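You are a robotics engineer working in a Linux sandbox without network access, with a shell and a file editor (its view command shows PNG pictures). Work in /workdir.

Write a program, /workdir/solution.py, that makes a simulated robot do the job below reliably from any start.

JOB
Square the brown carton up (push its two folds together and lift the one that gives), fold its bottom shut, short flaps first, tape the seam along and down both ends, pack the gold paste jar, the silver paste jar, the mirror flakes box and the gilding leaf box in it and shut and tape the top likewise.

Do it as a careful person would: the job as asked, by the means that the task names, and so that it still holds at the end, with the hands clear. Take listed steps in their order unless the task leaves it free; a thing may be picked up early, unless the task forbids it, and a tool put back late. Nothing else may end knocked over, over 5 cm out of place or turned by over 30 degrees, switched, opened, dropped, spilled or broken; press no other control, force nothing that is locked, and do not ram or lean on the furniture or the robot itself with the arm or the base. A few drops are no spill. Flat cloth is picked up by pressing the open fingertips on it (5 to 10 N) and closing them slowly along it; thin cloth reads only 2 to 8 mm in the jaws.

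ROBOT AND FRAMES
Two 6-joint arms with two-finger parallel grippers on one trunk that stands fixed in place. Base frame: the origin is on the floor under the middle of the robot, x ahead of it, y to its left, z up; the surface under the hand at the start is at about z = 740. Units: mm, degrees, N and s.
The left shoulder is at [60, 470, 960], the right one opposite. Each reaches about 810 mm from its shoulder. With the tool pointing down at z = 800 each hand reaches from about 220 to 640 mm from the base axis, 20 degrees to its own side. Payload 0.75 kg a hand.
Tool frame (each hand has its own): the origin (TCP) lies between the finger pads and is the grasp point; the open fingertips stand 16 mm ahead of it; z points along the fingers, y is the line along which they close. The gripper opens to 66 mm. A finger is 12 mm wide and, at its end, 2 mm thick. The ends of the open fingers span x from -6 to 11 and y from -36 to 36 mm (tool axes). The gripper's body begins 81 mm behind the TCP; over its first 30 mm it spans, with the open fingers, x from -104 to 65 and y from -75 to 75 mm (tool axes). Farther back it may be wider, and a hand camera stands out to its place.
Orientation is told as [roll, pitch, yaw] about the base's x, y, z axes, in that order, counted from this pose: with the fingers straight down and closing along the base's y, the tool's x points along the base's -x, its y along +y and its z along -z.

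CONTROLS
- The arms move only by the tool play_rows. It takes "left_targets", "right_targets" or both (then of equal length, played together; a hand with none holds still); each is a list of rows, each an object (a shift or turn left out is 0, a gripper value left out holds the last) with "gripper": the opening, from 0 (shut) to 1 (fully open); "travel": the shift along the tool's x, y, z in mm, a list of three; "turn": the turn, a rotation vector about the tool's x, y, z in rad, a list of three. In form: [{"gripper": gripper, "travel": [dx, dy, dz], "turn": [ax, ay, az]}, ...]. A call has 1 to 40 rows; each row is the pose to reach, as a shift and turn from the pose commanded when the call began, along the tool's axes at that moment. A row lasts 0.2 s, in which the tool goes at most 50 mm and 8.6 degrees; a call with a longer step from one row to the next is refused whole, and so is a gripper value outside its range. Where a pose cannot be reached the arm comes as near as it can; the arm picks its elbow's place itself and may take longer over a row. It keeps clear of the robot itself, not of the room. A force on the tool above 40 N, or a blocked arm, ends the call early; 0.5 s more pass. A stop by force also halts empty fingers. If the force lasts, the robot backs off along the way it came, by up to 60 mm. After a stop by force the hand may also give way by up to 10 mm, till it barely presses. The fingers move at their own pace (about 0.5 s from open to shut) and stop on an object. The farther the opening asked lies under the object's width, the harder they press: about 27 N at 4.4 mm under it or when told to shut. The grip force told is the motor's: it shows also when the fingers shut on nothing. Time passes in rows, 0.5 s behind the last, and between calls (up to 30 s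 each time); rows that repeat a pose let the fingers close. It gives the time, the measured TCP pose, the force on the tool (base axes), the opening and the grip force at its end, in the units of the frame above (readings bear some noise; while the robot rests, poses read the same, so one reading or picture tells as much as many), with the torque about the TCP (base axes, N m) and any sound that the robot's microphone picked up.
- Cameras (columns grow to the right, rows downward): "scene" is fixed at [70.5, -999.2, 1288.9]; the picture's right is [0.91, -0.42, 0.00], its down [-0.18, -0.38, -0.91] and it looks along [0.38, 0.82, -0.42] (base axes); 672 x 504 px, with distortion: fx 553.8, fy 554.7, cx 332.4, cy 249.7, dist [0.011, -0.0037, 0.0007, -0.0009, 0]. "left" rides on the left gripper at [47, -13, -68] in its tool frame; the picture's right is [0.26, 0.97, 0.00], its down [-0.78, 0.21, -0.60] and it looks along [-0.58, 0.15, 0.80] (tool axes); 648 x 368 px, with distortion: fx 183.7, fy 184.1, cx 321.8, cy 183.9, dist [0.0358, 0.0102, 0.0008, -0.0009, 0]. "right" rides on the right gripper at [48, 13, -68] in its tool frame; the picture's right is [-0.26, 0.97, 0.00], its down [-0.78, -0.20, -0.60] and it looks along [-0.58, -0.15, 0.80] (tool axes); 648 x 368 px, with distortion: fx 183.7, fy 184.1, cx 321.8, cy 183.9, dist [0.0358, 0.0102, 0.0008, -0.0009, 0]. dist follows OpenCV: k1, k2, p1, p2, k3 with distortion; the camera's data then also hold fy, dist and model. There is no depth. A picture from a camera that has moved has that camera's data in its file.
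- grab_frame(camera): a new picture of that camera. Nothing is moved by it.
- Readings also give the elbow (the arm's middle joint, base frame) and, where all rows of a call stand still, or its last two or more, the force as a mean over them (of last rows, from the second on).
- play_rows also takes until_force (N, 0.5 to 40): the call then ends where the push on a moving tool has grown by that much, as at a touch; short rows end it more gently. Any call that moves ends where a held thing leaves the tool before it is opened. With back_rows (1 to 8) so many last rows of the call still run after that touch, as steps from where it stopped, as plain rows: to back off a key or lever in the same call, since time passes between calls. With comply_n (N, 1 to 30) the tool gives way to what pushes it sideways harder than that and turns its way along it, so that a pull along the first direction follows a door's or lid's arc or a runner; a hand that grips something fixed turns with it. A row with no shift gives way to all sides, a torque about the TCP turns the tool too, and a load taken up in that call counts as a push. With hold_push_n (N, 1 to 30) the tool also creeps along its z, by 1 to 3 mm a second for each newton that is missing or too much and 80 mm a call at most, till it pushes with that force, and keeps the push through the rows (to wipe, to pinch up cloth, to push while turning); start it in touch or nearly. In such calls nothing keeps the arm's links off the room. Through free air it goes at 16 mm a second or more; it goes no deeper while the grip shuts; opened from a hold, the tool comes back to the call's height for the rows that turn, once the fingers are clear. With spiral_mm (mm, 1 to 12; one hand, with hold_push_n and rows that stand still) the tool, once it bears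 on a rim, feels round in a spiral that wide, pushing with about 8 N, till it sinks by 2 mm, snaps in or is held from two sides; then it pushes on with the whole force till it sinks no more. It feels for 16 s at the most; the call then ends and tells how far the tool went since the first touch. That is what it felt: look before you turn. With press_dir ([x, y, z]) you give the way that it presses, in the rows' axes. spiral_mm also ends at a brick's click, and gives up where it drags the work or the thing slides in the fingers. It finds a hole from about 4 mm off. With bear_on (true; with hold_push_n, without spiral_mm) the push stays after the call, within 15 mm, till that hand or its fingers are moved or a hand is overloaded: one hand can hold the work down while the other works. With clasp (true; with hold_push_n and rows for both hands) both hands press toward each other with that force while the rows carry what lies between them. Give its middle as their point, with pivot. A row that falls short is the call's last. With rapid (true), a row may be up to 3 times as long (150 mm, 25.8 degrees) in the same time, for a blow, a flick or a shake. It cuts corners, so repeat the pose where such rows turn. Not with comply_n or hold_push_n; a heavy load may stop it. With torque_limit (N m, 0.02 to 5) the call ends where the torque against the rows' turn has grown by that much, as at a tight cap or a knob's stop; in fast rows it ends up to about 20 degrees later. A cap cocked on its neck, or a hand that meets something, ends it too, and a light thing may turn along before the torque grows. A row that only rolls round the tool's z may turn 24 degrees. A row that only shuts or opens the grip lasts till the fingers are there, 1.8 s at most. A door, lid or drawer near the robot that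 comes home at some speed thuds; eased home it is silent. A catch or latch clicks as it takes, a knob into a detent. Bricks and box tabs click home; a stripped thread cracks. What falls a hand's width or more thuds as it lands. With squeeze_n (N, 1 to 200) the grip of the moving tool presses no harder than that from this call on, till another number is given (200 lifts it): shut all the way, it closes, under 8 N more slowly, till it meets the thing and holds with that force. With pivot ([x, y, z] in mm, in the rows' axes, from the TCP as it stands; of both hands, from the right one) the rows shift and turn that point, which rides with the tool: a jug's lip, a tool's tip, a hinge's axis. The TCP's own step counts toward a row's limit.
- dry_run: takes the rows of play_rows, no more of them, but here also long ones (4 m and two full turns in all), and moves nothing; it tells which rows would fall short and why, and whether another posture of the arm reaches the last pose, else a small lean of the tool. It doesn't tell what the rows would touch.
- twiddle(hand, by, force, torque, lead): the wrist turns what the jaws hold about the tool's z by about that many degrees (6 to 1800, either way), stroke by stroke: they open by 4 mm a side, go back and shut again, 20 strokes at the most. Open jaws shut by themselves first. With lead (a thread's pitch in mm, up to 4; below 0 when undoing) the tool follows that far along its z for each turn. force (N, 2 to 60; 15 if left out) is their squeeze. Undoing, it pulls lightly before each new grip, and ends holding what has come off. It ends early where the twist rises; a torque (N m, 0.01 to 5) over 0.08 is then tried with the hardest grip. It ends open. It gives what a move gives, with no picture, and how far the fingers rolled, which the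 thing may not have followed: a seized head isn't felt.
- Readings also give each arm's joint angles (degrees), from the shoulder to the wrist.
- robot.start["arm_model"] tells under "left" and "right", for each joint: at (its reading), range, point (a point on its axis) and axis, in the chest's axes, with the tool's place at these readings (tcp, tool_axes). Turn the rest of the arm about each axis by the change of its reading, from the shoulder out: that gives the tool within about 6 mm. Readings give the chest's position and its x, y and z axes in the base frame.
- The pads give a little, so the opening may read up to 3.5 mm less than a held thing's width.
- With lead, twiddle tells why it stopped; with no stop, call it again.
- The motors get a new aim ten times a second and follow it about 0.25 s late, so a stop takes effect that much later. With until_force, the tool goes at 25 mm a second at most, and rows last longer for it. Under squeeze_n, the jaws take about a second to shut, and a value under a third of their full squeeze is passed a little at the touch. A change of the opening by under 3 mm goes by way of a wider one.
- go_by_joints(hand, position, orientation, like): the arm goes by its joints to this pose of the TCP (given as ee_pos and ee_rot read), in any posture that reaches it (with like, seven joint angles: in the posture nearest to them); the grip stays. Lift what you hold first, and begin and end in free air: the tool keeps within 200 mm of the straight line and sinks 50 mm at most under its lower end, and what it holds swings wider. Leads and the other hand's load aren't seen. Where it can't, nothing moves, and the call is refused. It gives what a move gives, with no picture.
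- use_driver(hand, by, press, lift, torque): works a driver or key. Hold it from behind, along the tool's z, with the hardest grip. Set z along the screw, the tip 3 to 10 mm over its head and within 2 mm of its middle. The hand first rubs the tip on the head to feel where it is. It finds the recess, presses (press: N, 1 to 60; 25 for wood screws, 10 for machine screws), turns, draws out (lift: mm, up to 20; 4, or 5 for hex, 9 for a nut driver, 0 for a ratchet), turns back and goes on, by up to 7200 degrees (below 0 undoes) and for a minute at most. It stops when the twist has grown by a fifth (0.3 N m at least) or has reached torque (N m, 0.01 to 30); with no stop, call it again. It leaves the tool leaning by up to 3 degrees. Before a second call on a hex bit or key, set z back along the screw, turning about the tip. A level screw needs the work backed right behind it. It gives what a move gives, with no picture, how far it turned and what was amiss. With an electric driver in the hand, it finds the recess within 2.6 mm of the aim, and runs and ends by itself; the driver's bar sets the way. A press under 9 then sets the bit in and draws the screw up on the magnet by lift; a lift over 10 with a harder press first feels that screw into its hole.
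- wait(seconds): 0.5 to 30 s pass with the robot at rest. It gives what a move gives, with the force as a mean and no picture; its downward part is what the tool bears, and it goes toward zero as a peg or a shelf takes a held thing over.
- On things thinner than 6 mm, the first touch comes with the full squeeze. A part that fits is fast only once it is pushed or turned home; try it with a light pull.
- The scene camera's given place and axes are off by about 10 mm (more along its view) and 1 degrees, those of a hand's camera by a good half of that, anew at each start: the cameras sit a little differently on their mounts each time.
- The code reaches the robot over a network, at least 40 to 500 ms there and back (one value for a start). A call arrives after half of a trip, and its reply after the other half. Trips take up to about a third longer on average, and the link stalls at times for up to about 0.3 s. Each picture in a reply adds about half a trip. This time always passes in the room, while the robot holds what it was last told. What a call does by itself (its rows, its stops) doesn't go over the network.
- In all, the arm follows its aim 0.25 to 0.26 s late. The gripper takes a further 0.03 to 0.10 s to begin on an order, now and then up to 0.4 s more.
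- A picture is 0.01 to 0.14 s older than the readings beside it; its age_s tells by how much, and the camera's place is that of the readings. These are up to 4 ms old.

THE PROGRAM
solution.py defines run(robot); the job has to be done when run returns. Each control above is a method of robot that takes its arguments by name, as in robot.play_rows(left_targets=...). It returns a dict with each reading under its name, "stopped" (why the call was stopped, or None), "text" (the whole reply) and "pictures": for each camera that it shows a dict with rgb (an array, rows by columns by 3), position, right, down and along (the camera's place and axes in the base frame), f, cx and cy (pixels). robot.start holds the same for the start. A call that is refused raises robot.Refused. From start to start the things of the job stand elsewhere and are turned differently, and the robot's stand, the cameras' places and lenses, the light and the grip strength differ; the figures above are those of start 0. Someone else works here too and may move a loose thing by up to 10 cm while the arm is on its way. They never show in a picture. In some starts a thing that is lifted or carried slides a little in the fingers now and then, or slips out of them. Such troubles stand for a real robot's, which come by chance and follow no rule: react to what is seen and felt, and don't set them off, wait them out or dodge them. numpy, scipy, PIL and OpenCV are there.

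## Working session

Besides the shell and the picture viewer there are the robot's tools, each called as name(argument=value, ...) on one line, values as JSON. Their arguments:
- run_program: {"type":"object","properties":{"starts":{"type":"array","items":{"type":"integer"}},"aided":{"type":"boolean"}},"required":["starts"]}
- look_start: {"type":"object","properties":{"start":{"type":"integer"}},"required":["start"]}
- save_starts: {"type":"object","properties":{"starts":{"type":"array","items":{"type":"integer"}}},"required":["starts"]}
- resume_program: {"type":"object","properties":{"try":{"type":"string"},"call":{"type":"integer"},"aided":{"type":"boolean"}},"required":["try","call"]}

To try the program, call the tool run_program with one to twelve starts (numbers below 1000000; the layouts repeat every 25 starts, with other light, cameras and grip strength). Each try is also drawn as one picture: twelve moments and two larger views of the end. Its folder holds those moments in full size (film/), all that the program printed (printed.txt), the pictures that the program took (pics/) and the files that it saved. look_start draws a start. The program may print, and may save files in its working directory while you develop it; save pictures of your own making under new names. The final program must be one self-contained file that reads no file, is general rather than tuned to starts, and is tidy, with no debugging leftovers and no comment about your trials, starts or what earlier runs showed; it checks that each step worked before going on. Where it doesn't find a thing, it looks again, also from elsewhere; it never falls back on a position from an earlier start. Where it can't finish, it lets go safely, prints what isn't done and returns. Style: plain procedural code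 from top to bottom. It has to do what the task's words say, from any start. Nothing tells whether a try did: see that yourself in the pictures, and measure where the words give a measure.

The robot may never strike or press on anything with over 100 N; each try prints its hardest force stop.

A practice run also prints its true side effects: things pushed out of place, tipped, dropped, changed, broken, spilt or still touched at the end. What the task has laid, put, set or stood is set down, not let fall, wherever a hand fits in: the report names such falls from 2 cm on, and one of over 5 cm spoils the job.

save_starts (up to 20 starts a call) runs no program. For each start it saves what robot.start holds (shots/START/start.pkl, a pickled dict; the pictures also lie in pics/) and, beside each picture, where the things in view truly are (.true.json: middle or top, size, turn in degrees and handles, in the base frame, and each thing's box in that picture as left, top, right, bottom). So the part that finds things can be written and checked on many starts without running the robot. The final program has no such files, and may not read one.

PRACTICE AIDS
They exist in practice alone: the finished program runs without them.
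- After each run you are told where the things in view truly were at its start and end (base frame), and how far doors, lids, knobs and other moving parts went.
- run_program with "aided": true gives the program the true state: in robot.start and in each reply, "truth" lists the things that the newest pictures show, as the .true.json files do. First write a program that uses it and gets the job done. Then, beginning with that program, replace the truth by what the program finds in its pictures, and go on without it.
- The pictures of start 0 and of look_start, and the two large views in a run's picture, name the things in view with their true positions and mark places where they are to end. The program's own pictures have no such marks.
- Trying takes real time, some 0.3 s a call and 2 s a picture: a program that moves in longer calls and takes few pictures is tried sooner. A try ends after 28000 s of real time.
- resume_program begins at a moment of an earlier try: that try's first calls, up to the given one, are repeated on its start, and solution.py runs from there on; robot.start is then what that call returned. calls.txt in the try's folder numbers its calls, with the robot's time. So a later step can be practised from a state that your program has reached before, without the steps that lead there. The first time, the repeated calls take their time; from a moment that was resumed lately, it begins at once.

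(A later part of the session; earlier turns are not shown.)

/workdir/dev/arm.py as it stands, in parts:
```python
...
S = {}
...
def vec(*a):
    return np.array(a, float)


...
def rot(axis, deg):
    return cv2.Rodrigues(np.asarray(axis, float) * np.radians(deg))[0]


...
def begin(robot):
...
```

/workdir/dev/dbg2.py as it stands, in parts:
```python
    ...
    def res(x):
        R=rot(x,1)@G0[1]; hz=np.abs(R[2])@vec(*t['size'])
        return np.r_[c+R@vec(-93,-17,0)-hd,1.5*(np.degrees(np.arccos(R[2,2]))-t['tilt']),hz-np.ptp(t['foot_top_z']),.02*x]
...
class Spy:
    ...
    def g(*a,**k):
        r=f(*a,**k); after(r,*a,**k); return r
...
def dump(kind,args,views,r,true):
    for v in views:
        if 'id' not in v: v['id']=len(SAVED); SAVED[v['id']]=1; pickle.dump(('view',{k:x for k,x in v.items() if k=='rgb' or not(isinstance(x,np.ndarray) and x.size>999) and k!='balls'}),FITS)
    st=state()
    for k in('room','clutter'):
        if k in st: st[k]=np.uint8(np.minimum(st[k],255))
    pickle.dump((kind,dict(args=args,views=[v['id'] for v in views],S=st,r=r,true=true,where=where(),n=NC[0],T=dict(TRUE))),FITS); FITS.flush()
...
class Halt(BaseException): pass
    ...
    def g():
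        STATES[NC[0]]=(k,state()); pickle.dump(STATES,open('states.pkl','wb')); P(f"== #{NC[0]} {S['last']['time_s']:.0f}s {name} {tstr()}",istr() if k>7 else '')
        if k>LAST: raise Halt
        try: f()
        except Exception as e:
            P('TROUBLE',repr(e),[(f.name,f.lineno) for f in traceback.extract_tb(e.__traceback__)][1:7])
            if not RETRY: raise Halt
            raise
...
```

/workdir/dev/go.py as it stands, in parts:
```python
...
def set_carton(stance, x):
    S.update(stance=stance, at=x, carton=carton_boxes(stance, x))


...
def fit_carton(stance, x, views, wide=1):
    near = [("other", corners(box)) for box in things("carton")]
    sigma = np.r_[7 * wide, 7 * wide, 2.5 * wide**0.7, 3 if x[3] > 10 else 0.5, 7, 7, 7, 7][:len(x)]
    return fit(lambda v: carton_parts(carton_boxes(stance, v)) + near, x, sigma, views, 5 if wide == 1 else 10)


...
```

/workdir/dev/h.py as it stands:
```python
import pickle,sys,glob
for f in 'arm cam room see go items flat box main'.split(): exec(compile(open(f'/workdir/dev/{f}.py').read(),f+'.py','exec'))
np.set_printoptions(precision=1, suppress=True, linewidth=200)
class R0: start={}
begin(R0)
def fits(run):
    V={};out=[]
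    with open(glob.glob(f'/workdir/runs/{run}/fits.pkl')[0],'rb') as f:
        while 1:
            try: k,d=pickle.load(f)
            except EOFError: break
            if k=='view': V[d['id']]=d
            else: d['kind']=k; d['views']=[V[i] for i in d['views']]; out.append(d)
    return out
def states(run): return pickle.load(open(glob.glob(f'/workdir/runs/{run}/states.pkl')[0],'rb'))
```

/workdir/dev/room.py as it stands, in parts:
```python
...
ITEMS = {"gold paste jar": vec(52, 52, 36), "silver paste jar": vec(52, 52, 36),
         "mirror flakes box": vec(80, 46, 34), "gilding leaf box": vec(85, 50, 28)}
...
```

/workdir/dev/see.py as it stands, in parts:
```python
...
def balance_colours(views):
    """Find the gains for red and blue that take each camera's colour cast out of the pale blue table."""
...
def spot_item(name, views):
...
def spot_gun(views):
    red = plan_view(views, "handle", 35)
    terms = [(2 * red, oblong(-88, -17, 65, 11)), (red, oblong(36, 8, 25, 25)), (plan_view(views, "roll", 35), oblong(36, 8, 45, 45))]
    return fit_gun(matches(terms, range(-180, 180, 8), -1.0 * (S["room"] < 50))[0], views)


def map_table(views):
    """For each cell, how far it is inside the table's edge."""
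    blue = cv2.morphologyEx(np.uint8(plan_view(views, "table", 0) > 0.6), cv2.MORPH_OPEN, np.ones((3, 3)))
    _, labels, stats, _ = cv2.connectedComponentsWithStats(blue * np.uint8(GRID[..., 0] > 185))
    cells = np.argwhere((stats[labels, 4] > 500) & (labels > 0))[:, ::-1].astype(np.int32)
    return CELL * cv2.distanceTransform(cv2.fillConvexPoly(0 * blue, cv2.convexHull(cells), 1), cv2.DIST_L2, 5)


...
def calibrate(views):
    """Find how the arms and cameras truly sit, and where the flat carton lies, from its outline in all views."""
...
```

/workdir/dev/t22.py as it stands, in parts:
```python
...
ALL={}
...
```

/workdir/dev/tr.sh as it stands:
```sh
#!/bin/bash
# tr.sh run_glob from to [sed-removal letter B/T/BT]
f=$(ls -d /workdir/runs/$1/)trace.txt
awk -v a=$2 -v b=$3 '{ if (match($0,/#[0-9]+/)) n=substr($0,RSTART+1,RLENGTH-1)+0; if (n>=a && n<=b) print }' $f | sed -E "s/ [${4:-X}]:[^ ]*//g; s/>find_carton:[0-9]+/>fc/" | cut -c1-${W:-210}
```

View /workdir/v/a.png

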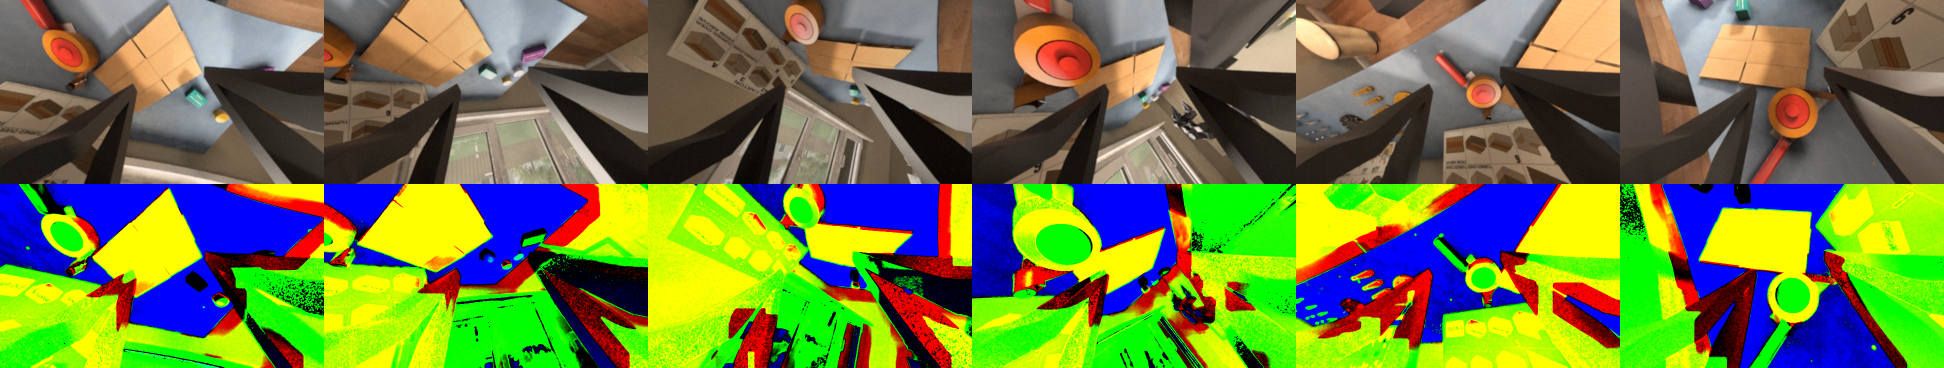

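```bash
cd /workdir/dev; cat > t25.py <<'E'
__name__='x'; exec(open('t22.py').read()); __name__='__main__'
from multiprocessing import Pool
import resource
def strip(vs):
    for v in vs:
        for k in [k for k,x in v.items() if k=='balls' or k!='rgb' and isinstance(x,np.ndarray) and x.size>999]: del v[k]
def job(n):
    F=fits(ALL[n].split('/')[-1]); c=F[0]; views,t,T=c['views'],c['true'],c['T']; res=[]
    for on in 0,1:
        begin(R0); strip(views); balance_colours(views)
        if not on: S['gain']={k:(1,1) for k in S['gain']}
        gain=S['gain']; at,sh=calibrate(views); R=rot(Z,at[2]-t[2]); g=lambda p:(vec(*at[:2],0)+R@(vec(*p)-vec(*t[:2],0)))[:2]
        r=[np.linalg.norm(at[:2]-t[:2]),sh]
        try:
            set_carton("lying", np.r_[at, 2.2]); S["room"] = map_table(views); S["gun"],s = spot_gun(views); r+=[np.linalg.norm(S['gun'][:2]-g(T['red tape gun']['centre'])),s]
            for name in sorted(ITEMS, key=lambda n: "silver" in n):
                S["items"][name], s = spot_item(name, views); r+=[np.linalg.norm(S['items'][name][:2]-g(T[name]['centre'])) if name in T else np.nan,s]
        except Exception as e: r+=[np.nan]*(12-len(r))
        later=[]
        for d in F[1:]:
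            if d['kind'] not in('item','carton','gun') or 'surv' in d['where']: continue
            S.update(d['S'],gain=gain); strip(d['views'])
            x,s={'item':fit_item,'gun':fit_gun,'carton':lambda a,b,w,v:fit_carton(a,b,v,w)}[d['kind']](*d['args'],d['views']); strip(d['views'])
            later.append((d['kind'] if d['kind']!='item' else d['args'][0],d['n'],np.linalg.norm(x[:2]-d['true'][:2]),s))
        res.append((r,later,gain))
    return n,res
out=dict(Pool(2).imap(job,ALL)); pickle.dump(out,open('../v/wb.pkl','wb'))
E
time python3 t25.py
```

```text
multiprocessing.pool.RemoteTraceback: 
"""
Traceback (most recent call last):
  File "/workdir/dev/t25.py", line 23, in job
    x,s={'item':fit_item,'gun':fit_gun,'carton':lambda a,b,w,v:fit_carton(a,b,v,w)}[d['kind']](*d['args'],d['views']); strip(d['views'])
        ~~~~~~~~~~~~~~~~~~~~~~~~~~~~~~~~~~~~~~~~~~~~~~~~~~~~~~~~~~~~~~~~~~~~~~~~~~~~~~~~~~~~~~^^^^^^^^^^^^^^^^^^^^^^^
TypeError: job.<locals>.<lambda>() missing 1 required positional argument: 'v'
"""

The above exception was the direct cause of the following exception:

Traceback (most recent call last):
  File "/workdir/dev/t25.py", line 27, in <module>
    out=dict(Pool(2).imap(job,ALL)); pickle.dump(out,open('../v/wb.pkl','wb'))
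TypeError: job.<locals>.<lambda>() missing 1 required positional argument: 'v'

real	0m34.295s
user	0m55.411s
sys	0m2.453s
```

```bash
cd /workdir/dev; ./tr.sh 061_start197 48 66 BT | cut -c1-220; grep -n -E '#(4|5|6)[0-9] ' ../runs/061_start197/out.txt | cut -c1-200; sed -n 122,160p items.py
```

```text
#48 74s slid>put_>take_item:1090 L[414 65 844]e[0 0 1]F[0 0 -5]w45.4 q79 C[495 -142 -86 2 6 0] mir[-212 -67 -7]t0 
#49 77s slid>put_aside:1195 L[351 178 843]e[0 -1 0]F[4 -4 -3]w45.4 q119 C[495 -142 -86 2 6 0] mir[-327 -123 -8]t0 
#50 79s slid>put_aside:1196 L[364 166 811]e[7 -7 19]F[-8 7 25]w45.4 q118 C[495 -142 -86 2 6 0] mir[-314 -111 -40]t3 
#51 80s slid>put_aside:1197 L[365 165 811]e[8 -8 19]F[-3 3 25]w45.4 q118 C[495 -142 -86 2 6 0] mir[-314 -110 -40]t3 
#52 81s slid>put_aside:1197 L[365 165 811]e[8 -8 19]F[-4 3 31]w45.4 q118 C[495 -142 -86 2 6 0] mir[-313 -110 -40]t2 
#53 82s slid>put_aside:1197 L[365 165 811]e[8 -8 19]F[-1 0 26]w45.4 q118 C[495 -142 -86 2 6 0] mir[-313 -110 -40]t2 
#54 84s slid>put_aside:1197 L[365 165 811]e[8 -8 19]F[1 -1 35]w45.4 q118 C[495 -142 -86 2 6 0] mir[-314 -110 -40]t2 
#55 85s slid>put_aside:1197 L[365 165 810]e[8 -8 18]F[1 -1 33]w45.4 q118 C[495 -142 -86 2 6 0] mir[-314 -110 -40]t2 
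#56 86s slid>put_aside:1197 L[365 166 810]e[8 -7 18]F[3 -5 38]w45.4 q118 C[495 -142 -86 2 6 0] mir[-314 -110 -41]t2 
#57 87s slid>put_aside:1198 L[364 166 810]e[7 -7 18]F[1 -1 32]w45.4 q118 C[495 -142 -86 2 6 0] mir[-314 -111 -40]t2 
>> #58 STOPPED slid>put_aside:1198 stopped in row 3 (left hand): the force on the tool passed its limit at 40 N (the readings are from after the stop); the commanded pose is now the measured one
#58 90s slid>put_aside:1198 L[366 165 808]e[7 -6 34]F[-4 4 14]w45.4 q118 C[495 -142 -86 2 6 0] mir[-313 -109 -40]t2 
#59 91s slid>put_aside:1198 C[495 -142 -86 2 6 0] mir[-313 -109 -40]t2 
#60 92s slid>put_aside:1198 C[495 -142 -86 2 6 0] mir[-314 -109 -40]t2 
>> TROUBLE Trouble('stopped in row 3 (left hand): the force on the tool passed its limit at 40 N (the readings are from after the stop); the commanded pose is now the measured one') [('square_up', 1397), ('slid
#61 94s >get_clear:1913 L[357 173 877]e[0 -1 0]F[-1 -1 -6]w45.4 q118 C[494 -142 -86 2 6 0]  
#62 97s >get_clear:1913 R[311 -369 1098]e[1 1 -2]F[-5 -2 -5]w65.9 q99 C[495 -142 -86 2 6 0]  
#63 100s >get_clear:1920 L[413 66 842]e[-1 0 -1]F[-5 8 0]w45.4 q79 C[495 -142 -86 2 6 0]  
#64 104s >get_clear:1921 L[425 65 774]e[0 0 -1]F[-5 7 2]w45.4 q79 C[495 -142 -86 2 6 0]  
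#65 106s >get_clear:1921 L[426 65 774]e[2 0 0]F[-4 6 1]w59.2 q79 C[495 -142 -86 2 6 0]  
#66 108s >get_clear:1922 L[415 65 839]e[0 0 1]F[1 -1 -3]w59.2 q79 C[495 -142 -86 2 6 0]  
11:  #41 gil slid>put_>find:947 [550 189 -30] moved[0 -1 0] sh0.86 err[-1 0 -1]
12:  #43 mir slid>put_>take>find:947 [426 65 179] moved[-1 -1 1] sh0.51 err[0 0 1]
13:  #45 mir slid>put_>take>find:947 [426 64 178] moved[0 -1 -1] sh0.51 err[0 -1 0]
14:#58 STOPPED slid>put_aside:1198 stopped in row 3 (left hand): the force on the tool passed its limit at 40 N (the readings are from after the stop); the commanded pose is now the measured one


def free_spots(hand, name, zones):
    """The places and turns outside these zones at which a hand may set an item down, and the item's two ends there."""
    cells = GRID[::2, ::2][stretch(hand, GRID[::2, ::2]) < 665]
    spots = np.vstack([np.c_[cells[:, :2], bearing(hand, cells.T) + turn] for turn in (0, -25, 25, -50, 50)])
    half = 20 * ("box" in name) * np.c_[np.transpose(cs(spots[:, 2])), 0 * spots[:, 2]]
    ends = np.stack([spots - half, spots + half])
    free = ((lookup(S["room"], cell_of(ends)) > 28) & (lookup(S["clutter"], cell_of(ends)) > 65) & (plan_gap(ends, zones) > 42)
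            & (plan_gap(ends, things(name)) > 46) & (plan_gap(ends, gun_boxes(gun_on_table(S["gun"]))) > 100)).all(0)
    return spots[free], ends[:, free]


def parking(name, at, now, later, hands=BOTH):
    """The cheapest grasp and free place to put an item aside: outside the zones needed now and, if it can be, later.
    If the only hand that reaches it has no such place, it passes the item to where the other hand can take it on."""
    def can_set(spot):
        return fits_in(hand, grasp_pose(name, spot, spot[2], *way[2:]), boxes, 10)
    boxes, found = things(name), []
    ways = [way for hand in hands for way in islice(grasps(name, at, boxes, False, 6, [hand]), 1)]
    for way in ways:
        hand = way[0]
        spots, ends = free_spots(hand, name, now)
        cost = (np.linalg.norm(spots[:, :2] - at[:2], axis=1) + 2000 * (plan_gap(ends, later) < 42).any(0)
                + 3 * np.maximum(np.abs(stretch(hand, spots) - 450) - 120, 0) + 2 * np.abs(spots[:, 2] - bearing(hand, spots.T)))
        order = np.argsort(cost)
        for k in np.r_[order[:300], order[300::20]]:
            if can_set(spots[k]) and (cost[k] > 2000 or fits_in(hand, grasp_pose(name, spots[k], spots[k, 2], 24, 0), OPEN_CARTON, 15)):
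                found.append((cost[k] + 4 * way[2] + 6 * abs(way[3]), way, spots[k]))
                break
    if len(ways) == 1 < len(hands) and all(f[0] > 2000 for f in found):
        spots = free_spots(hand, name, [])[0]
        cost = np.max([stretch(h, spots) + 2 * np.abs(spots[:, 2] - bearing(h, spots.T)) for h in BOTH], 0)
        for spot in spots[np.argsort(cost)[:400:8]]:
            if can_set(spot) and any(grasps(name, spot, boxes, False, 12, [OTHER[hand]])):
                onward = parking(name, spot, now, later, [OTHER[hand]])
                found += [(onward[0] + 300, way, spot)] if onward else []
                break
    return min(found, key=lambda f: f[0], default=None)
```

```bash
cd /workdir/dev; head -40 ../runs/061_start197/out.txt | cut -c1-170; sed -i "s/if d\['kind'\] not in('item','carton','gun') or/if d['kind']=='carton' and len(d['args'])<3 or d['kind'] not in('item','carton','gun') or/" t25.py; time python3 t25.py
```

```text
== #2 2s look the table over C[488 -140 -86 2 6 0] B:0,-0,0,0 T:0,,0,0 
calibrated [ 6.6 -1.8 -0. ] 0.93
  #27 gun [518 -523 -1] moved[-2 7 3] sh0.49 err[-0.5  0.3 -0.7]
  #27 gol >survey:935 [461 160 -1] moved[0 0 0] sh0.57 err[3 0 0]
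  #27 mir >survey:935 [427 66 178] moved[0 0 0] sh0.85 err[0 0 0]
  #27 gil >survey:935 [551 76 195] moved[0 0 0] sh0.81 err[1 0 0]
  #27 sil >survey:935 [333 86 -1] moved[0 0 0] sh0.83 err[1 0 0]
== #27 35s square the carton up C[495 -142 -86 2 6 0] B:0,-0,0,0 T:0,,0,0 
  #29 gil slid>put_>take>find:947 [549 76 195] moved[-2 0 0] sh0.84 err[0 0 0]
  #31 gil slid>put_>take>find:947 [549 76 195] moved[0 0 0] sh0.67 err[0 -1 0]
  #41 gil slid>put_>find:947 [550 189 -30] moved[0 -1 0] sh0.86 err[-1 0 -1]
  #43 mir slid>put_>take>find:947 [426 65 179] moved[-1 -1 1] sh0.51 err[0 0 1]
  #45 mir slid>put_>take>find:947 [426 64 178] moved[0 -1 -1] sh0.51 err[0 -1 0]
#58 STOPPED slid>put_aside:1198 stopped in row 3 (left hand): the force on the tool passed its limit at 40 N (the readings are from after the stop); the commanded pose is
TROUBLE Trouble('stopped in row 3 (left hand): the force on the tool passed its limit at 40 N (the readings are from after the stop); the commanded pose is now the measur
  #70 fit >find_carton:997 w1 [495 -142 -87 2] sh0.95 err[ 0.3  0.1 -0.2 -0.1] 
== #70 111s square the carton up C[495 -142 -86 2 6 0] B:0,-0,0,0 T:0,,0,0 
  #72 mir slid>put_>take>find:947 [426 65 179] moved[0 1 2] sh0.67 err[-1 0 0]
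  #74 mir slid>put_>take>find:947 [426 65 179] moved[0 -1 0] sh0.67 err[-1 -1 0]
  #90 mir slid>put_>find:947 [369 161 -45] moved[9 -9 0] sh0.84 err[-1 -1 0]
  #92 sil slid>put_>take>find:947 [332 86 4] moved[-1 0 4] sh0.67 err[-1 -1 0]
  #95 sil slid>put_>take>find:947 [332 86 0] moved[0 0 -4] sh0.70 err[-1 0 0]
  #104 sil slid>put_>find:947 [539 111 -79] moved[-1 1 8] sh0.63 err[-2 2 0]
  #108 fit >slide_flat:1335 w1 [494 -141 -87 2] sh0.88 err[-0.6  0.9 -0.  -0.2] 
  #117 fit >find_carton:997 w1 [453 -121 -90 2] sh0.91 err[ 0.  -0.3  0.  -0.2] 
  #121 fit >raise_fold:1356 w1 [454 -120 -90 2] sh0.77 err[ 1.8  0.9  0.2 -0.1] 
  #142 fit >find_carton:997 w1 [454 -136 -90 87] sh0.89 err[ 0.1  0.1  0.2 -0.3] 
== #142 233s stand it bottom up C[454 -136 -90 87 74 0] B:0,-0,0,0 T:0,-0,0,0 
  #146 fit >stand_up:1410 w1 [453 -137 -90 87] sh0.76 err[-0.1 -1.1 -0.  -0.5] 
  #157 fit stan>find_carton:997 w1 [384 -31 -19 94 -2 3 1 -1] sh0.89 err[-0.2  0.2 -0.2  0.4] B:0,-0,0,0 T:0,-0,1,0
== #157 265s fold the bottom shut C[384 -31 -19 93 116 0] B:0,-0,0,0 T:0,-0,1,0 
  #161 fit shut>fold_short:1552 w1 [384 -30 -17 94 -11 3 1 0] sh0.86 err[0.  1.  2.3 0.7] B:0,-0,0,0 T:0,-0,1,0
  #172 fit shut>fold>find_carton:997 w1 [384 -35 -21 94 75 73 -4 -3] sh0.92 err[-1.3 -1.3  0.7  1.3] B:74,72,-1,-1 T:0,-0,2,-1
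  #176 fit shut>crease_short:1570 w1 [384 -28 -23 92 75 73 -4 2] sh0.78 err[-1.4  4.8 -0.6 -0.6] B:74,72,-1,-1 T:0,-0,2,-1
#178 STOPPED shut>crease_short:1573 stopped in row 2 (right hand): the held thing left the tool; the commanded pose is now the measured one
#179 STOPPED shut>crease_short:1573 stopped (right hand): the held thing left the tool; the commanded pose is now the measured one
#180 STOPPED shut>crease_short:1573 stopped (right hand): the held thing left the tool; the commanded pose is now the measured one
  #190 fit shut>crease_short:1570 w1 [393 -36 -21 94 75 74 -1 -5] sh0.85 err[1.  4.7 1.1 0.8] B:101,72,-1,-1 T:0,-0,0,1
  #194 fit shut>crea>find_carton:997 w1 [391 -40 -22 93 75 73 -2 -1] sh0.93 err[-0.8  1.1 -0.1  0. ] B:101,72,-1,-1 T:0,-0,0,1
  #198 fit shut>crease_short:1570 w1 [392 -35 -22 93 75 75 -2 -2] sh0.88 err[-0.4  5.5  0.5  0.5] B:101,72,-1,-1 T:0,-0,0,1
Still running in the background as job /tmp/bash_jobs.1000/566af85567c4 (pid 26371).
```

```bash
cd /workdir/dev; grep -E ' gol ' ../runs/061_start197/out.txt | cut -c1-170; ./tr.sh 061_start197 78 90 BT | cut -c1-200; python3 - <<'E'
exec(open('h.py').read())
for d in fits('061_start197')[:26]:
    t=d['T'].get('gold paste jar'); print(d['n'],t and t['centre'],end='; ')
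E
ls ../runs/061_start197/ | head -50 | tr '\n' ' '
```

```text
  #27 gol >survey:935 [461 160 -1] moved[0 0 0] sh0.57 err[3 0 0]
  #335 gol pack>take>find:947 [422 124 -5] moved[-39 -36 -4] sh0.68 err[-2 1 0]
  #337 gol pack>take>drag>find:947 [423 125 3] moved[1 1 8] sh0.68 err[-1 2 0]
  #343 gol pack>take>drag>find:947 [479 164 -7] moved[0 -2 -2] sh0.67 err[-1 2 0]
  #345 gol pack>take>find:947 [480 162 -5] moved[1 -2 3] sh0.79 err[0 0 0]
  #348 gol pack>take>find:947 [480 162 -2] moved[0 0 3] sh0.72 err[0 -1 0]
#78 128s slid>put_aside:1195 L[352 178 842]e[1 -1 -1]F[4 -5 -4]w45.4 q119 C[494 -142 -86 2 6 0] mir[-328 -122 -9]t0 
#79 130s slid>put_aside:1196 L[364 166 810]e[7 -7 18]F[-8 7 23]w45.4 q118 C[495 -142 -86 2 6 0] mir[-314 -110 -41]t3 
#80 131s slid>put_aside:1197 L[365 165 810]e[8 -8 18]F[-3 4 27]w45.4 q118 C[495 -142 -86 2 6 0] mir[-313 -109 -41]t4 
#81 132s slid>put_aside:1197 L[363 167 806]e[6 -6 14]F[-5 3 27]w46.0 q119 C[495 -142 -86 2 6 0] mir[-314 -110 -43]t15 
#82 133s slid>put_aside:1197 L[357 174 788]e[0 1 -4]F[1 -1 6]w45.4 q119 C[495 -142 -86 2 6 0] mir[-321 -115 -59]t28 
#83 134s slid>put_aside:1197 L[357 175 788]e[0 2 -4]F[4 -4 15]w45.4 q119 C[495 -142 -86 2 6 0] mir[-321 -115 -59]t28 
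#84 136s slid>put_aside:1197 L[355 175 788]e[-2 2 -4]F[1 1 0]w45.4 q119 C[495 -142 -86 2 6 0] mir[-323 -116 -59]t28 
#85 137s slid>put_aside:1197 L[354 176 788]e[-2 3 -4]F[4 -4 -4]w45.4 q119 C[495 -142 -86 2 6 0] mir[-323 -118 -59]t28 
#86 139s slid>put_aside:1198 L[365 167 783]e[6 -4 8]F[0 1 15]w45.6 q118 C[495 -142 -86 2 6 0] mir[-313 -108 -65]t18 
#87 140s slid>put_aside:1198 L[365 166 782]e[6 -5 8]F[7 -6 10]w45.4 q118 C[495 -142 -86 2 6 0] mir[-313 -108 -65]t17 
#88 141s slid>put_aside:1198 L[359 172 771]e[0 1 -3]F[-2 4 2]w59.2 q118 C[495 -142 -86 2 6 0] mir[-311 -106 -76]t0 
#89 143s slid>put_aside:1200 L[350 181 834]e[-2 3 -4]F[4 -4 -4]w59.2 q119 C[494 -142 -86 2 6 0]  
>>   #90 mir slid>put_>find:947 [369 161 -45] moved[9 -9 0] sh0.84 err[-1 -1 0]
27 [452.0, 162.0, 758.0]; 27 [452.0, 162.0, 758.0]; 27 [452.0, 162.0, 758.0]; 27 [452.0, 162.0, 758.0]; 27 [452.0, 162.0, 758.0]; 27 [452.0, 162.0, 758.0]; 29 [452.0, 162.0, 758.0]; 31 [452.0, 162.0, 758.0]; 41 [452.0, 162.0, 758.0]; 43 [368.0, 172.0, 758.0]; 45 [368.0, 172.0, 758.0]; 70 [381.0, 160.0, 758.0]; 72 [381.0, 160.0, 758.0]; 74 [381.0, 160.0, 758.0]; 90 [418.0, 124.0, 758.0]; 92 [418.0, 124.0, 758.0]; 95 [418.0, 124.0, 758.0]; 104 [418.0, 124.0, 758.0]; 108 [418.0, 124.0, 758.0]; 117 [418.0, 124.0, 758.0]; 121 [418.0, 124.0, 758.0]; 142 [417.0, 125.0, 758.0]; 146 [417.0, 125.0, 758.0]; 157 [417.0, 125.0, 758.0]; 161 [417.0, 125.0, 758.0]; 172 [417.0, 125.0, 758.0]; calls.txt end-160.png end150.png film film.png fits.pkl out.txt pics printed.txt s004_left.jpg s005_right.jpg s007_left.jpg s008_right.jpg s010_left.jpg s011_right.jpg s013_left.jpg s014_right.jpg s016_left.jpg s017_right.jpg s019_left.jpg s020_right.jpg s022_left.jpg s023_right.jpg s025_left.jpg s026_right.jpg s027_scene.jpg s029_left.jpg s031_left.jpg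 s041_left.jpg s043_left.jpg s045_left.jpg s068_left.jpg s069_right.jpg s070_scene.jpg s072_left.jpg s074_left.jpg s090_left.jpg s092_left.jpg s095_left.jpg s104_left.jpg s106_left.jpg s107_right.jpg s108_scene.jpg s115_left.jpg s116_right.jpg s117_scene.jpg s119_left.jpg s120_right.jpg s121_scene.jpg s140_left.jpg 
```

```bash
cd /workdir/dev; cat flat.py
```

```text
def on_flat(at, u, v, z):
    return vec(at[0], at[1], TABLE) + rot(Z, at[2]) @ vec(u, v, z)


def at_fold(hand, at, u, z):
    """A fingertip set like a chisel against the flat's fold; the right jaws stay a little open to take the fold between them."""
    c, s = cs(55)
    R = rot(Z, at[2]) @ frame(vec(-SIDE[hand] * c, 0, -s), SIDE[hand] * Z)
    return tip(on_flat(at, u, 0, z), R, (3.5, -2 if hand == "left" else 7.2, 16))


def on_arc(at, angle, radius=140):
    return at_fold("right", at, 100 + radius * cs(angle)[0], BOARD + radius * cs(angle)[1])


def stand_up_path(at):
    """Poses of the right hand that pinches the squared carton's upper bottom flap and stands it at the work place."""
    start = compose(lying(*at), (vec(70 * cs(at[3])[0], -73, -102), np.eye(3)))[0]
    end, poses = on_flat(WORK, 0, -71.7, 219), []
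    for t in np.linspace(0, 1, 31):
        k = ramp(t, 0.12, 0.88)
        pitch = 18 + 72 * ramp(t, 0.12, 0.7)
        c, s = cs(pitch)
        p = start + (end - start) * k - 40 * np.sin(np.pi * k) * Y
        p[2] = TABLE + np.interp(t, [0, 0.12, 0.88, 1], [-51, 42, 42, 0]) + 219 * s + 146 * c
        poses.append((p, rot(Z, at[2] + (WORK[2] - 180 - at[2]) * k) @ frame(vec(0, c, -s), -vec(0, s, c))))
    return poses


def squaring_zone(at):
    return [zone(at, -145, 250, 125), zone(at, -240, 380, 42)]


def flat_gap(at):
    """How far the flat carton lying here is from the tape gun and the other things that have to stay put."""
    rim = np.array([on_flat(at, u, v, 0) for u in np.linspace(-100, 241, 9) for v in np.linspace(-117, 117, 7 if u in (-100, 241) else 2)])
    return min(lookup(S["clutter"], cell_of(rim)).min(), plan_gap(rim, gun_boxes(gun_on_table(S["gun"]))).min())


def can_square(at, spare):
    """Whether the flat can be squared and stood up where it lies, with this much to spare."""
    feet = np.array([on_flat(at, u, v, 0) for u in (-115, 255) for v in (-40, 40)])
    if lookup(S["room"], cell_of(feet)).min() < 10 + spare:
        return False
    moves = [("left", [at_fold("left", at, u, z) for u, z in ((-95, 2), (-150, 70), (-220, 170))]),
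             ("right", [on_arc(at, a, 150 - a / 14) for a in range(0, 141, 20)]), ("right", stand_up_path(np.r_[at[:3], 87]))]
    for hand, poses in moves:
        path = trace(hand, poses)
        if not path or ease(path) < 4 + spare / 3 or clearance(hand, path[:4], gun_boxes(gun_on_table(S["gun"])) + [STAND], 10) < 4 + spare:
            return False
    return True


def slide(start, end, lag):
    """The flat's places on its way from start to end, turning about its middle once it has gone a share lag of the way."""
    a, b, turn = on_flat(start, 70, 0, 0), on_flat(end, 70, 0, 0), np.clip(wrap(end[2] - start[2]), -125, 125)
    places = []
    for t in np.linspace(0, 1, 9):
        yaw = start[2] + turn * ramp(t, lag, 1)
        places.append(np.r_[(a + (b - a) * ramp(t, 0, 1 - lag))[:2] - 70 * vec(*cs(yaw)), yaw])
    return places


def pressing(hand, places, u, v):
    """Poses of the shut fingers that press on this spot of the flat all along its way, or None."""
    points = np.array([on_flat(at, u, v, 9) for at in places])
    lean = np.interp(stretch(hand, points).max(), [300, 520, 600, 700], [0, 15, 20, 46])
    poses = [tip(p, slant(rot(Z, bearing(hand, points[4])), 0, -lean, 0)) for p in points]
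    path = trace(hand, [up(poses[0], 60)] + poses + [up(poses[-1], 60)])
    if path and ease(path) > 3 and lookup(S["room"], cell_of(points)).min() > 20 and clearance(hand, path[1::2], [STAND], 0) > 15:
        return poses, path


def pressing_both(places):
    """The best pair of such poses for both hands, or None."""
    spots = [(u, v) for u in (-70, -20, 20, 70, 120, 170, 210) for v in (-85, 0, 85)]
    ways = {h: {s: way for s in spots for way in [pressing(h, places, *s)] if way} for h in BOTH}
    pairs = [(min(ease(a[1]), ease(b[1]), 15) + min(np.hypot(i[0] - j[0], i[1] - j[1]), 240) / 15 - abs(i[1] + j[1]) / 40, a, b)
             for i, a in ways["left"].items() for j, b in ways["right"].items() if np.hypot(i[0] - j[0], i[1] - j[1]) > 140]
    pairs.sort(key=lambda pair: -pair[0])
    return next(({"left": a[0], "right": b[0]} for _, a, b in pairs if arm_gap({"left": a[1], "right": b[1]}, 0) > 20), None)


def plan_slide(stuck):
    """The shortest slide toward a place where the flat can be squared. Turning it takes both hands; where the left
    can't reach it yet, the right brings it over without turning it."""
    def clear(places):
        return min(map(flat_gap, places)) > min(flat_gap(at), 18) - give
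    at = S["at"][:3]
    ends = [vec(x, y, yaw) for x in range(370, 480, 20) for y in range(-200, 81, 20) for yaw in (-104, -90, -78)]
    ends.sort(key=lambda e: np.linalg.norm(e[:2] - at[:2]) + 2 * abs(wrap(e[2] - at[2]))
              + sum(1000 if name in stuck else 100 for name in in_the_way(squaring_zone(e))))
    for give in 3, 12, 25:
        for end in (e for e in ends if can_square(e, 12)):
            for places in slide(at, end, 0), slide(at, end, 0.5):
                poses = clear(places) and pressing_both(places)
                if poses:
                    return places, poses
            over = slide(at, places[4], 0)
            way = clear(places) and pressing("right", over, 98, 0)
            if way and (can_square(over[-1], 12) or pressing_both(slide(over[-1], end, 0))):
                return over, {"right": way[0]}
    raise Trouble("there is no room to square the carton")


def slide_flat(places, poses):
    make_room([zone(at, -110, 250, 125) for at in places], squaring_zone(places[-1]) + WORK_ZONE)
    before, high = S["at"], 55 + 140 * cs(S["at"][3])[1]
    approach_carton(lambda: {**REST, **{h: up(p[0], high) for h, p in poses.items()}}, {h: 0 for h in poses})
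    if not same_place(before, S["at"]):
        return
    move({h: up(p[0], 10) for h, p in poses.items()}, mm=15)
    move({h: p[0] for h, p in poses.items()}, mm=3, push={h: -8 * Z for h in poses})
    n = int(max(steps(a, b, 10, 4) for p in poses.values() for a, b in zip(p, p[1:]))) + 1
    play({h: solve(h, [between(a, b, (i + 1) / n) for a, b in zip(p, p[1:]) for i in range(n)]) for h, p in poses.items()})
    set_carton("lying", np.r_[places[-1], 2.2])
    move({h: up(p[-1], 15) for h, p in poses.items()}, mm=6, push={h: 0 * Z for h in poses})
    move({h: up(p[-1], high) for h, p in poses.items()})


def raise_fold():
    """Push the two folds together, lift the right one over in an arc until the creases give, and ease it back."""
    def tips(left, right):
        return {"left": at_fold("left", at, *left), "right": at_fold("right", at, *right)}

    def arc(a, b, push, left=()):
        play({"right": solve("right", [on_arc(at, t) for t in np.linspace(a, b, abs(b - a) // 3 + 2)[1:]]),
              "left": solve("left", [at_fold("left", at, *spot) for spot in left]) or [S["aim"]["left"]]}, push=push)
    wall = int(S["at"][3])
    approach_carton(lambda: {"left": at_fold("left", S["at"], -112, 70), "right": up(on_arc(S["at"], wall - 4, 155), 65)},
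                    {"left": 0, "right": 0.16 if wall < 6 else 0.4})
    at = S["at"][:3]
    u = rot(Z, at[2])[:, 0]
    move({"left": at_fold("left", at, -108, 8), "right": at_fold("right", at, 247, 14) if wall < 6 else tip(*on_arc(at, wall), (0, 0, 20))}, mm=12)
    settle(*BOTH)
    move({"left": at_fold("left", at, -107, 0)}, mm=2, push={"left": -3 * Z})
    low = tool("left")[0][2] - aim("left")[0][2]
    if wall < 6:
        move(tips((-107, low), (246, 8.5)), mm=2, push={"left": 0 * Z, "right": -2 * Z})
        move(tips((-96, low), (246, 8.5)), mm=3, push={"left": 2 * u})
        at = at + 5 * u
        for force, z in (10, 8.5), (18, 9), (24, 22):
            move(tips((-100, low), (240, z)), mm=1.5, push={"left": force * u - 3 * Z, "right": -force * u - 2 * (z < 9) * Z})
    else:
        move({"left": at_fold("left", at, -102, low), "right": on_arc(at, wall - 1)}, mm=4, push={"left": 2 * u, "right": -2 * (u + Z)})
        hold(BOTH, 3, {"right": 0.16}, {"left": 9 * u - 3 * Z, "right": 12 * unit(on_flat(at, 60, 0, 3) - aim("right")[0])})
    for a, b, force in (8, 20, 18), (20, 70, 12):
        across = force * unit(on_flat(at, -100, 0, 3) - on_arc(at, b)[0])
        if wall < b:
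            arc(max(a, wall), b, {"right": across, "left": -(across @ u) * u - 3 * Z})
    arc(max(70, wall), 81, {"right": -4 * u - 17 * Z, "left": 0 * Z})
    arc(81, 110, {"right": -12 * Z}, [(-107, 0), *np.linspace((-115, 1), (-220, 170), 8)])
    arc(110, 136, {"right": u - 8 * Z})
    hold(["right"], 10)
    arc(136, 105, {"right": -5 * Z})
    arc(105, 86, {"right": -2 * Z})
    set_carton("lying", np.r_[at + 5 * u, 87])
    S["maybe"] = [("lying", np.r_[at - far * u, 38]) for far in (60, 115, 165)]
    move({"right": on_arc(at, 75, 185)}, mm=7, push={"right": 0 * Z})


def square_up():
    for k in range(7):
        if k:
            find_carton()
        if abs(S["at"][3] - 90) < 12:
            return
        needed, handy = squaring_zone(S["at"]), can_square(S["at"], 0)
        stuck = [name for name in in_the_way(needed) if handy and not parking(name, S["items"][name], needed, [])]
        if stuck or not handy:
            slide_flat(*plan_slide(stuck))
        else:
            make_room(needed, WORK_ZONE)
            raise_fold()
    raise Trouble("the carton won't stay square")


def stand_up():
    def before():
        return tip(*stand_up_path(S["at"])[0], (0, 0, 48))
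    if S["stance"] != "lying":
        return
    make_room(WORK_ZONE, [])
    approach_carton(lambda: {"left": REST["left"], "right": up(before(), 50)}, {"right": 0.9})
    poses, wall = stand_up_path(S["at"]), S["at"][3]
    move({"right": before()}, mm=20)
    move({"right": poses[0]}, mm=10)
    if not 1 < jaws("right", 0) < 9:
        jaws("right", 0.9)
        move({"right": before()})
        raise Trouble("I didn't get hold of the carton's flap")
    S["holds"]["right"] = "carton"
    try:
        play({"right": solve("right", [between(a, b, t) for a, b in zip(poses, poses[1:]) for t in (0.5, 1)])})
    finally:
        p, R = aim("right")
        grip = np.r_[p[:2], wrap(np.degrees(np.arctan2(R[1, 0], R[0, 0])) + 140) - 140]
        set_carton("on its flaps", np.r_[on_flat(grip, 0, -71.7, 0)[:2], grip[2] + 180, wall, 0, 0, 0, 0])
        S["maybe"] = [("lying", np.r_[on_flat(grip, 0, v, 0)[:2], grip[2], wall]) for v in (100, 20, -60, -140)]
        S["holds"]["right"] = None
        jaws("right", 0.7)
    move({"right": up(poses[-1], 60)})
    find_carton()
    if S["stance"] == "lying":
        raise Trouble("the carton didn't stay standing")
```

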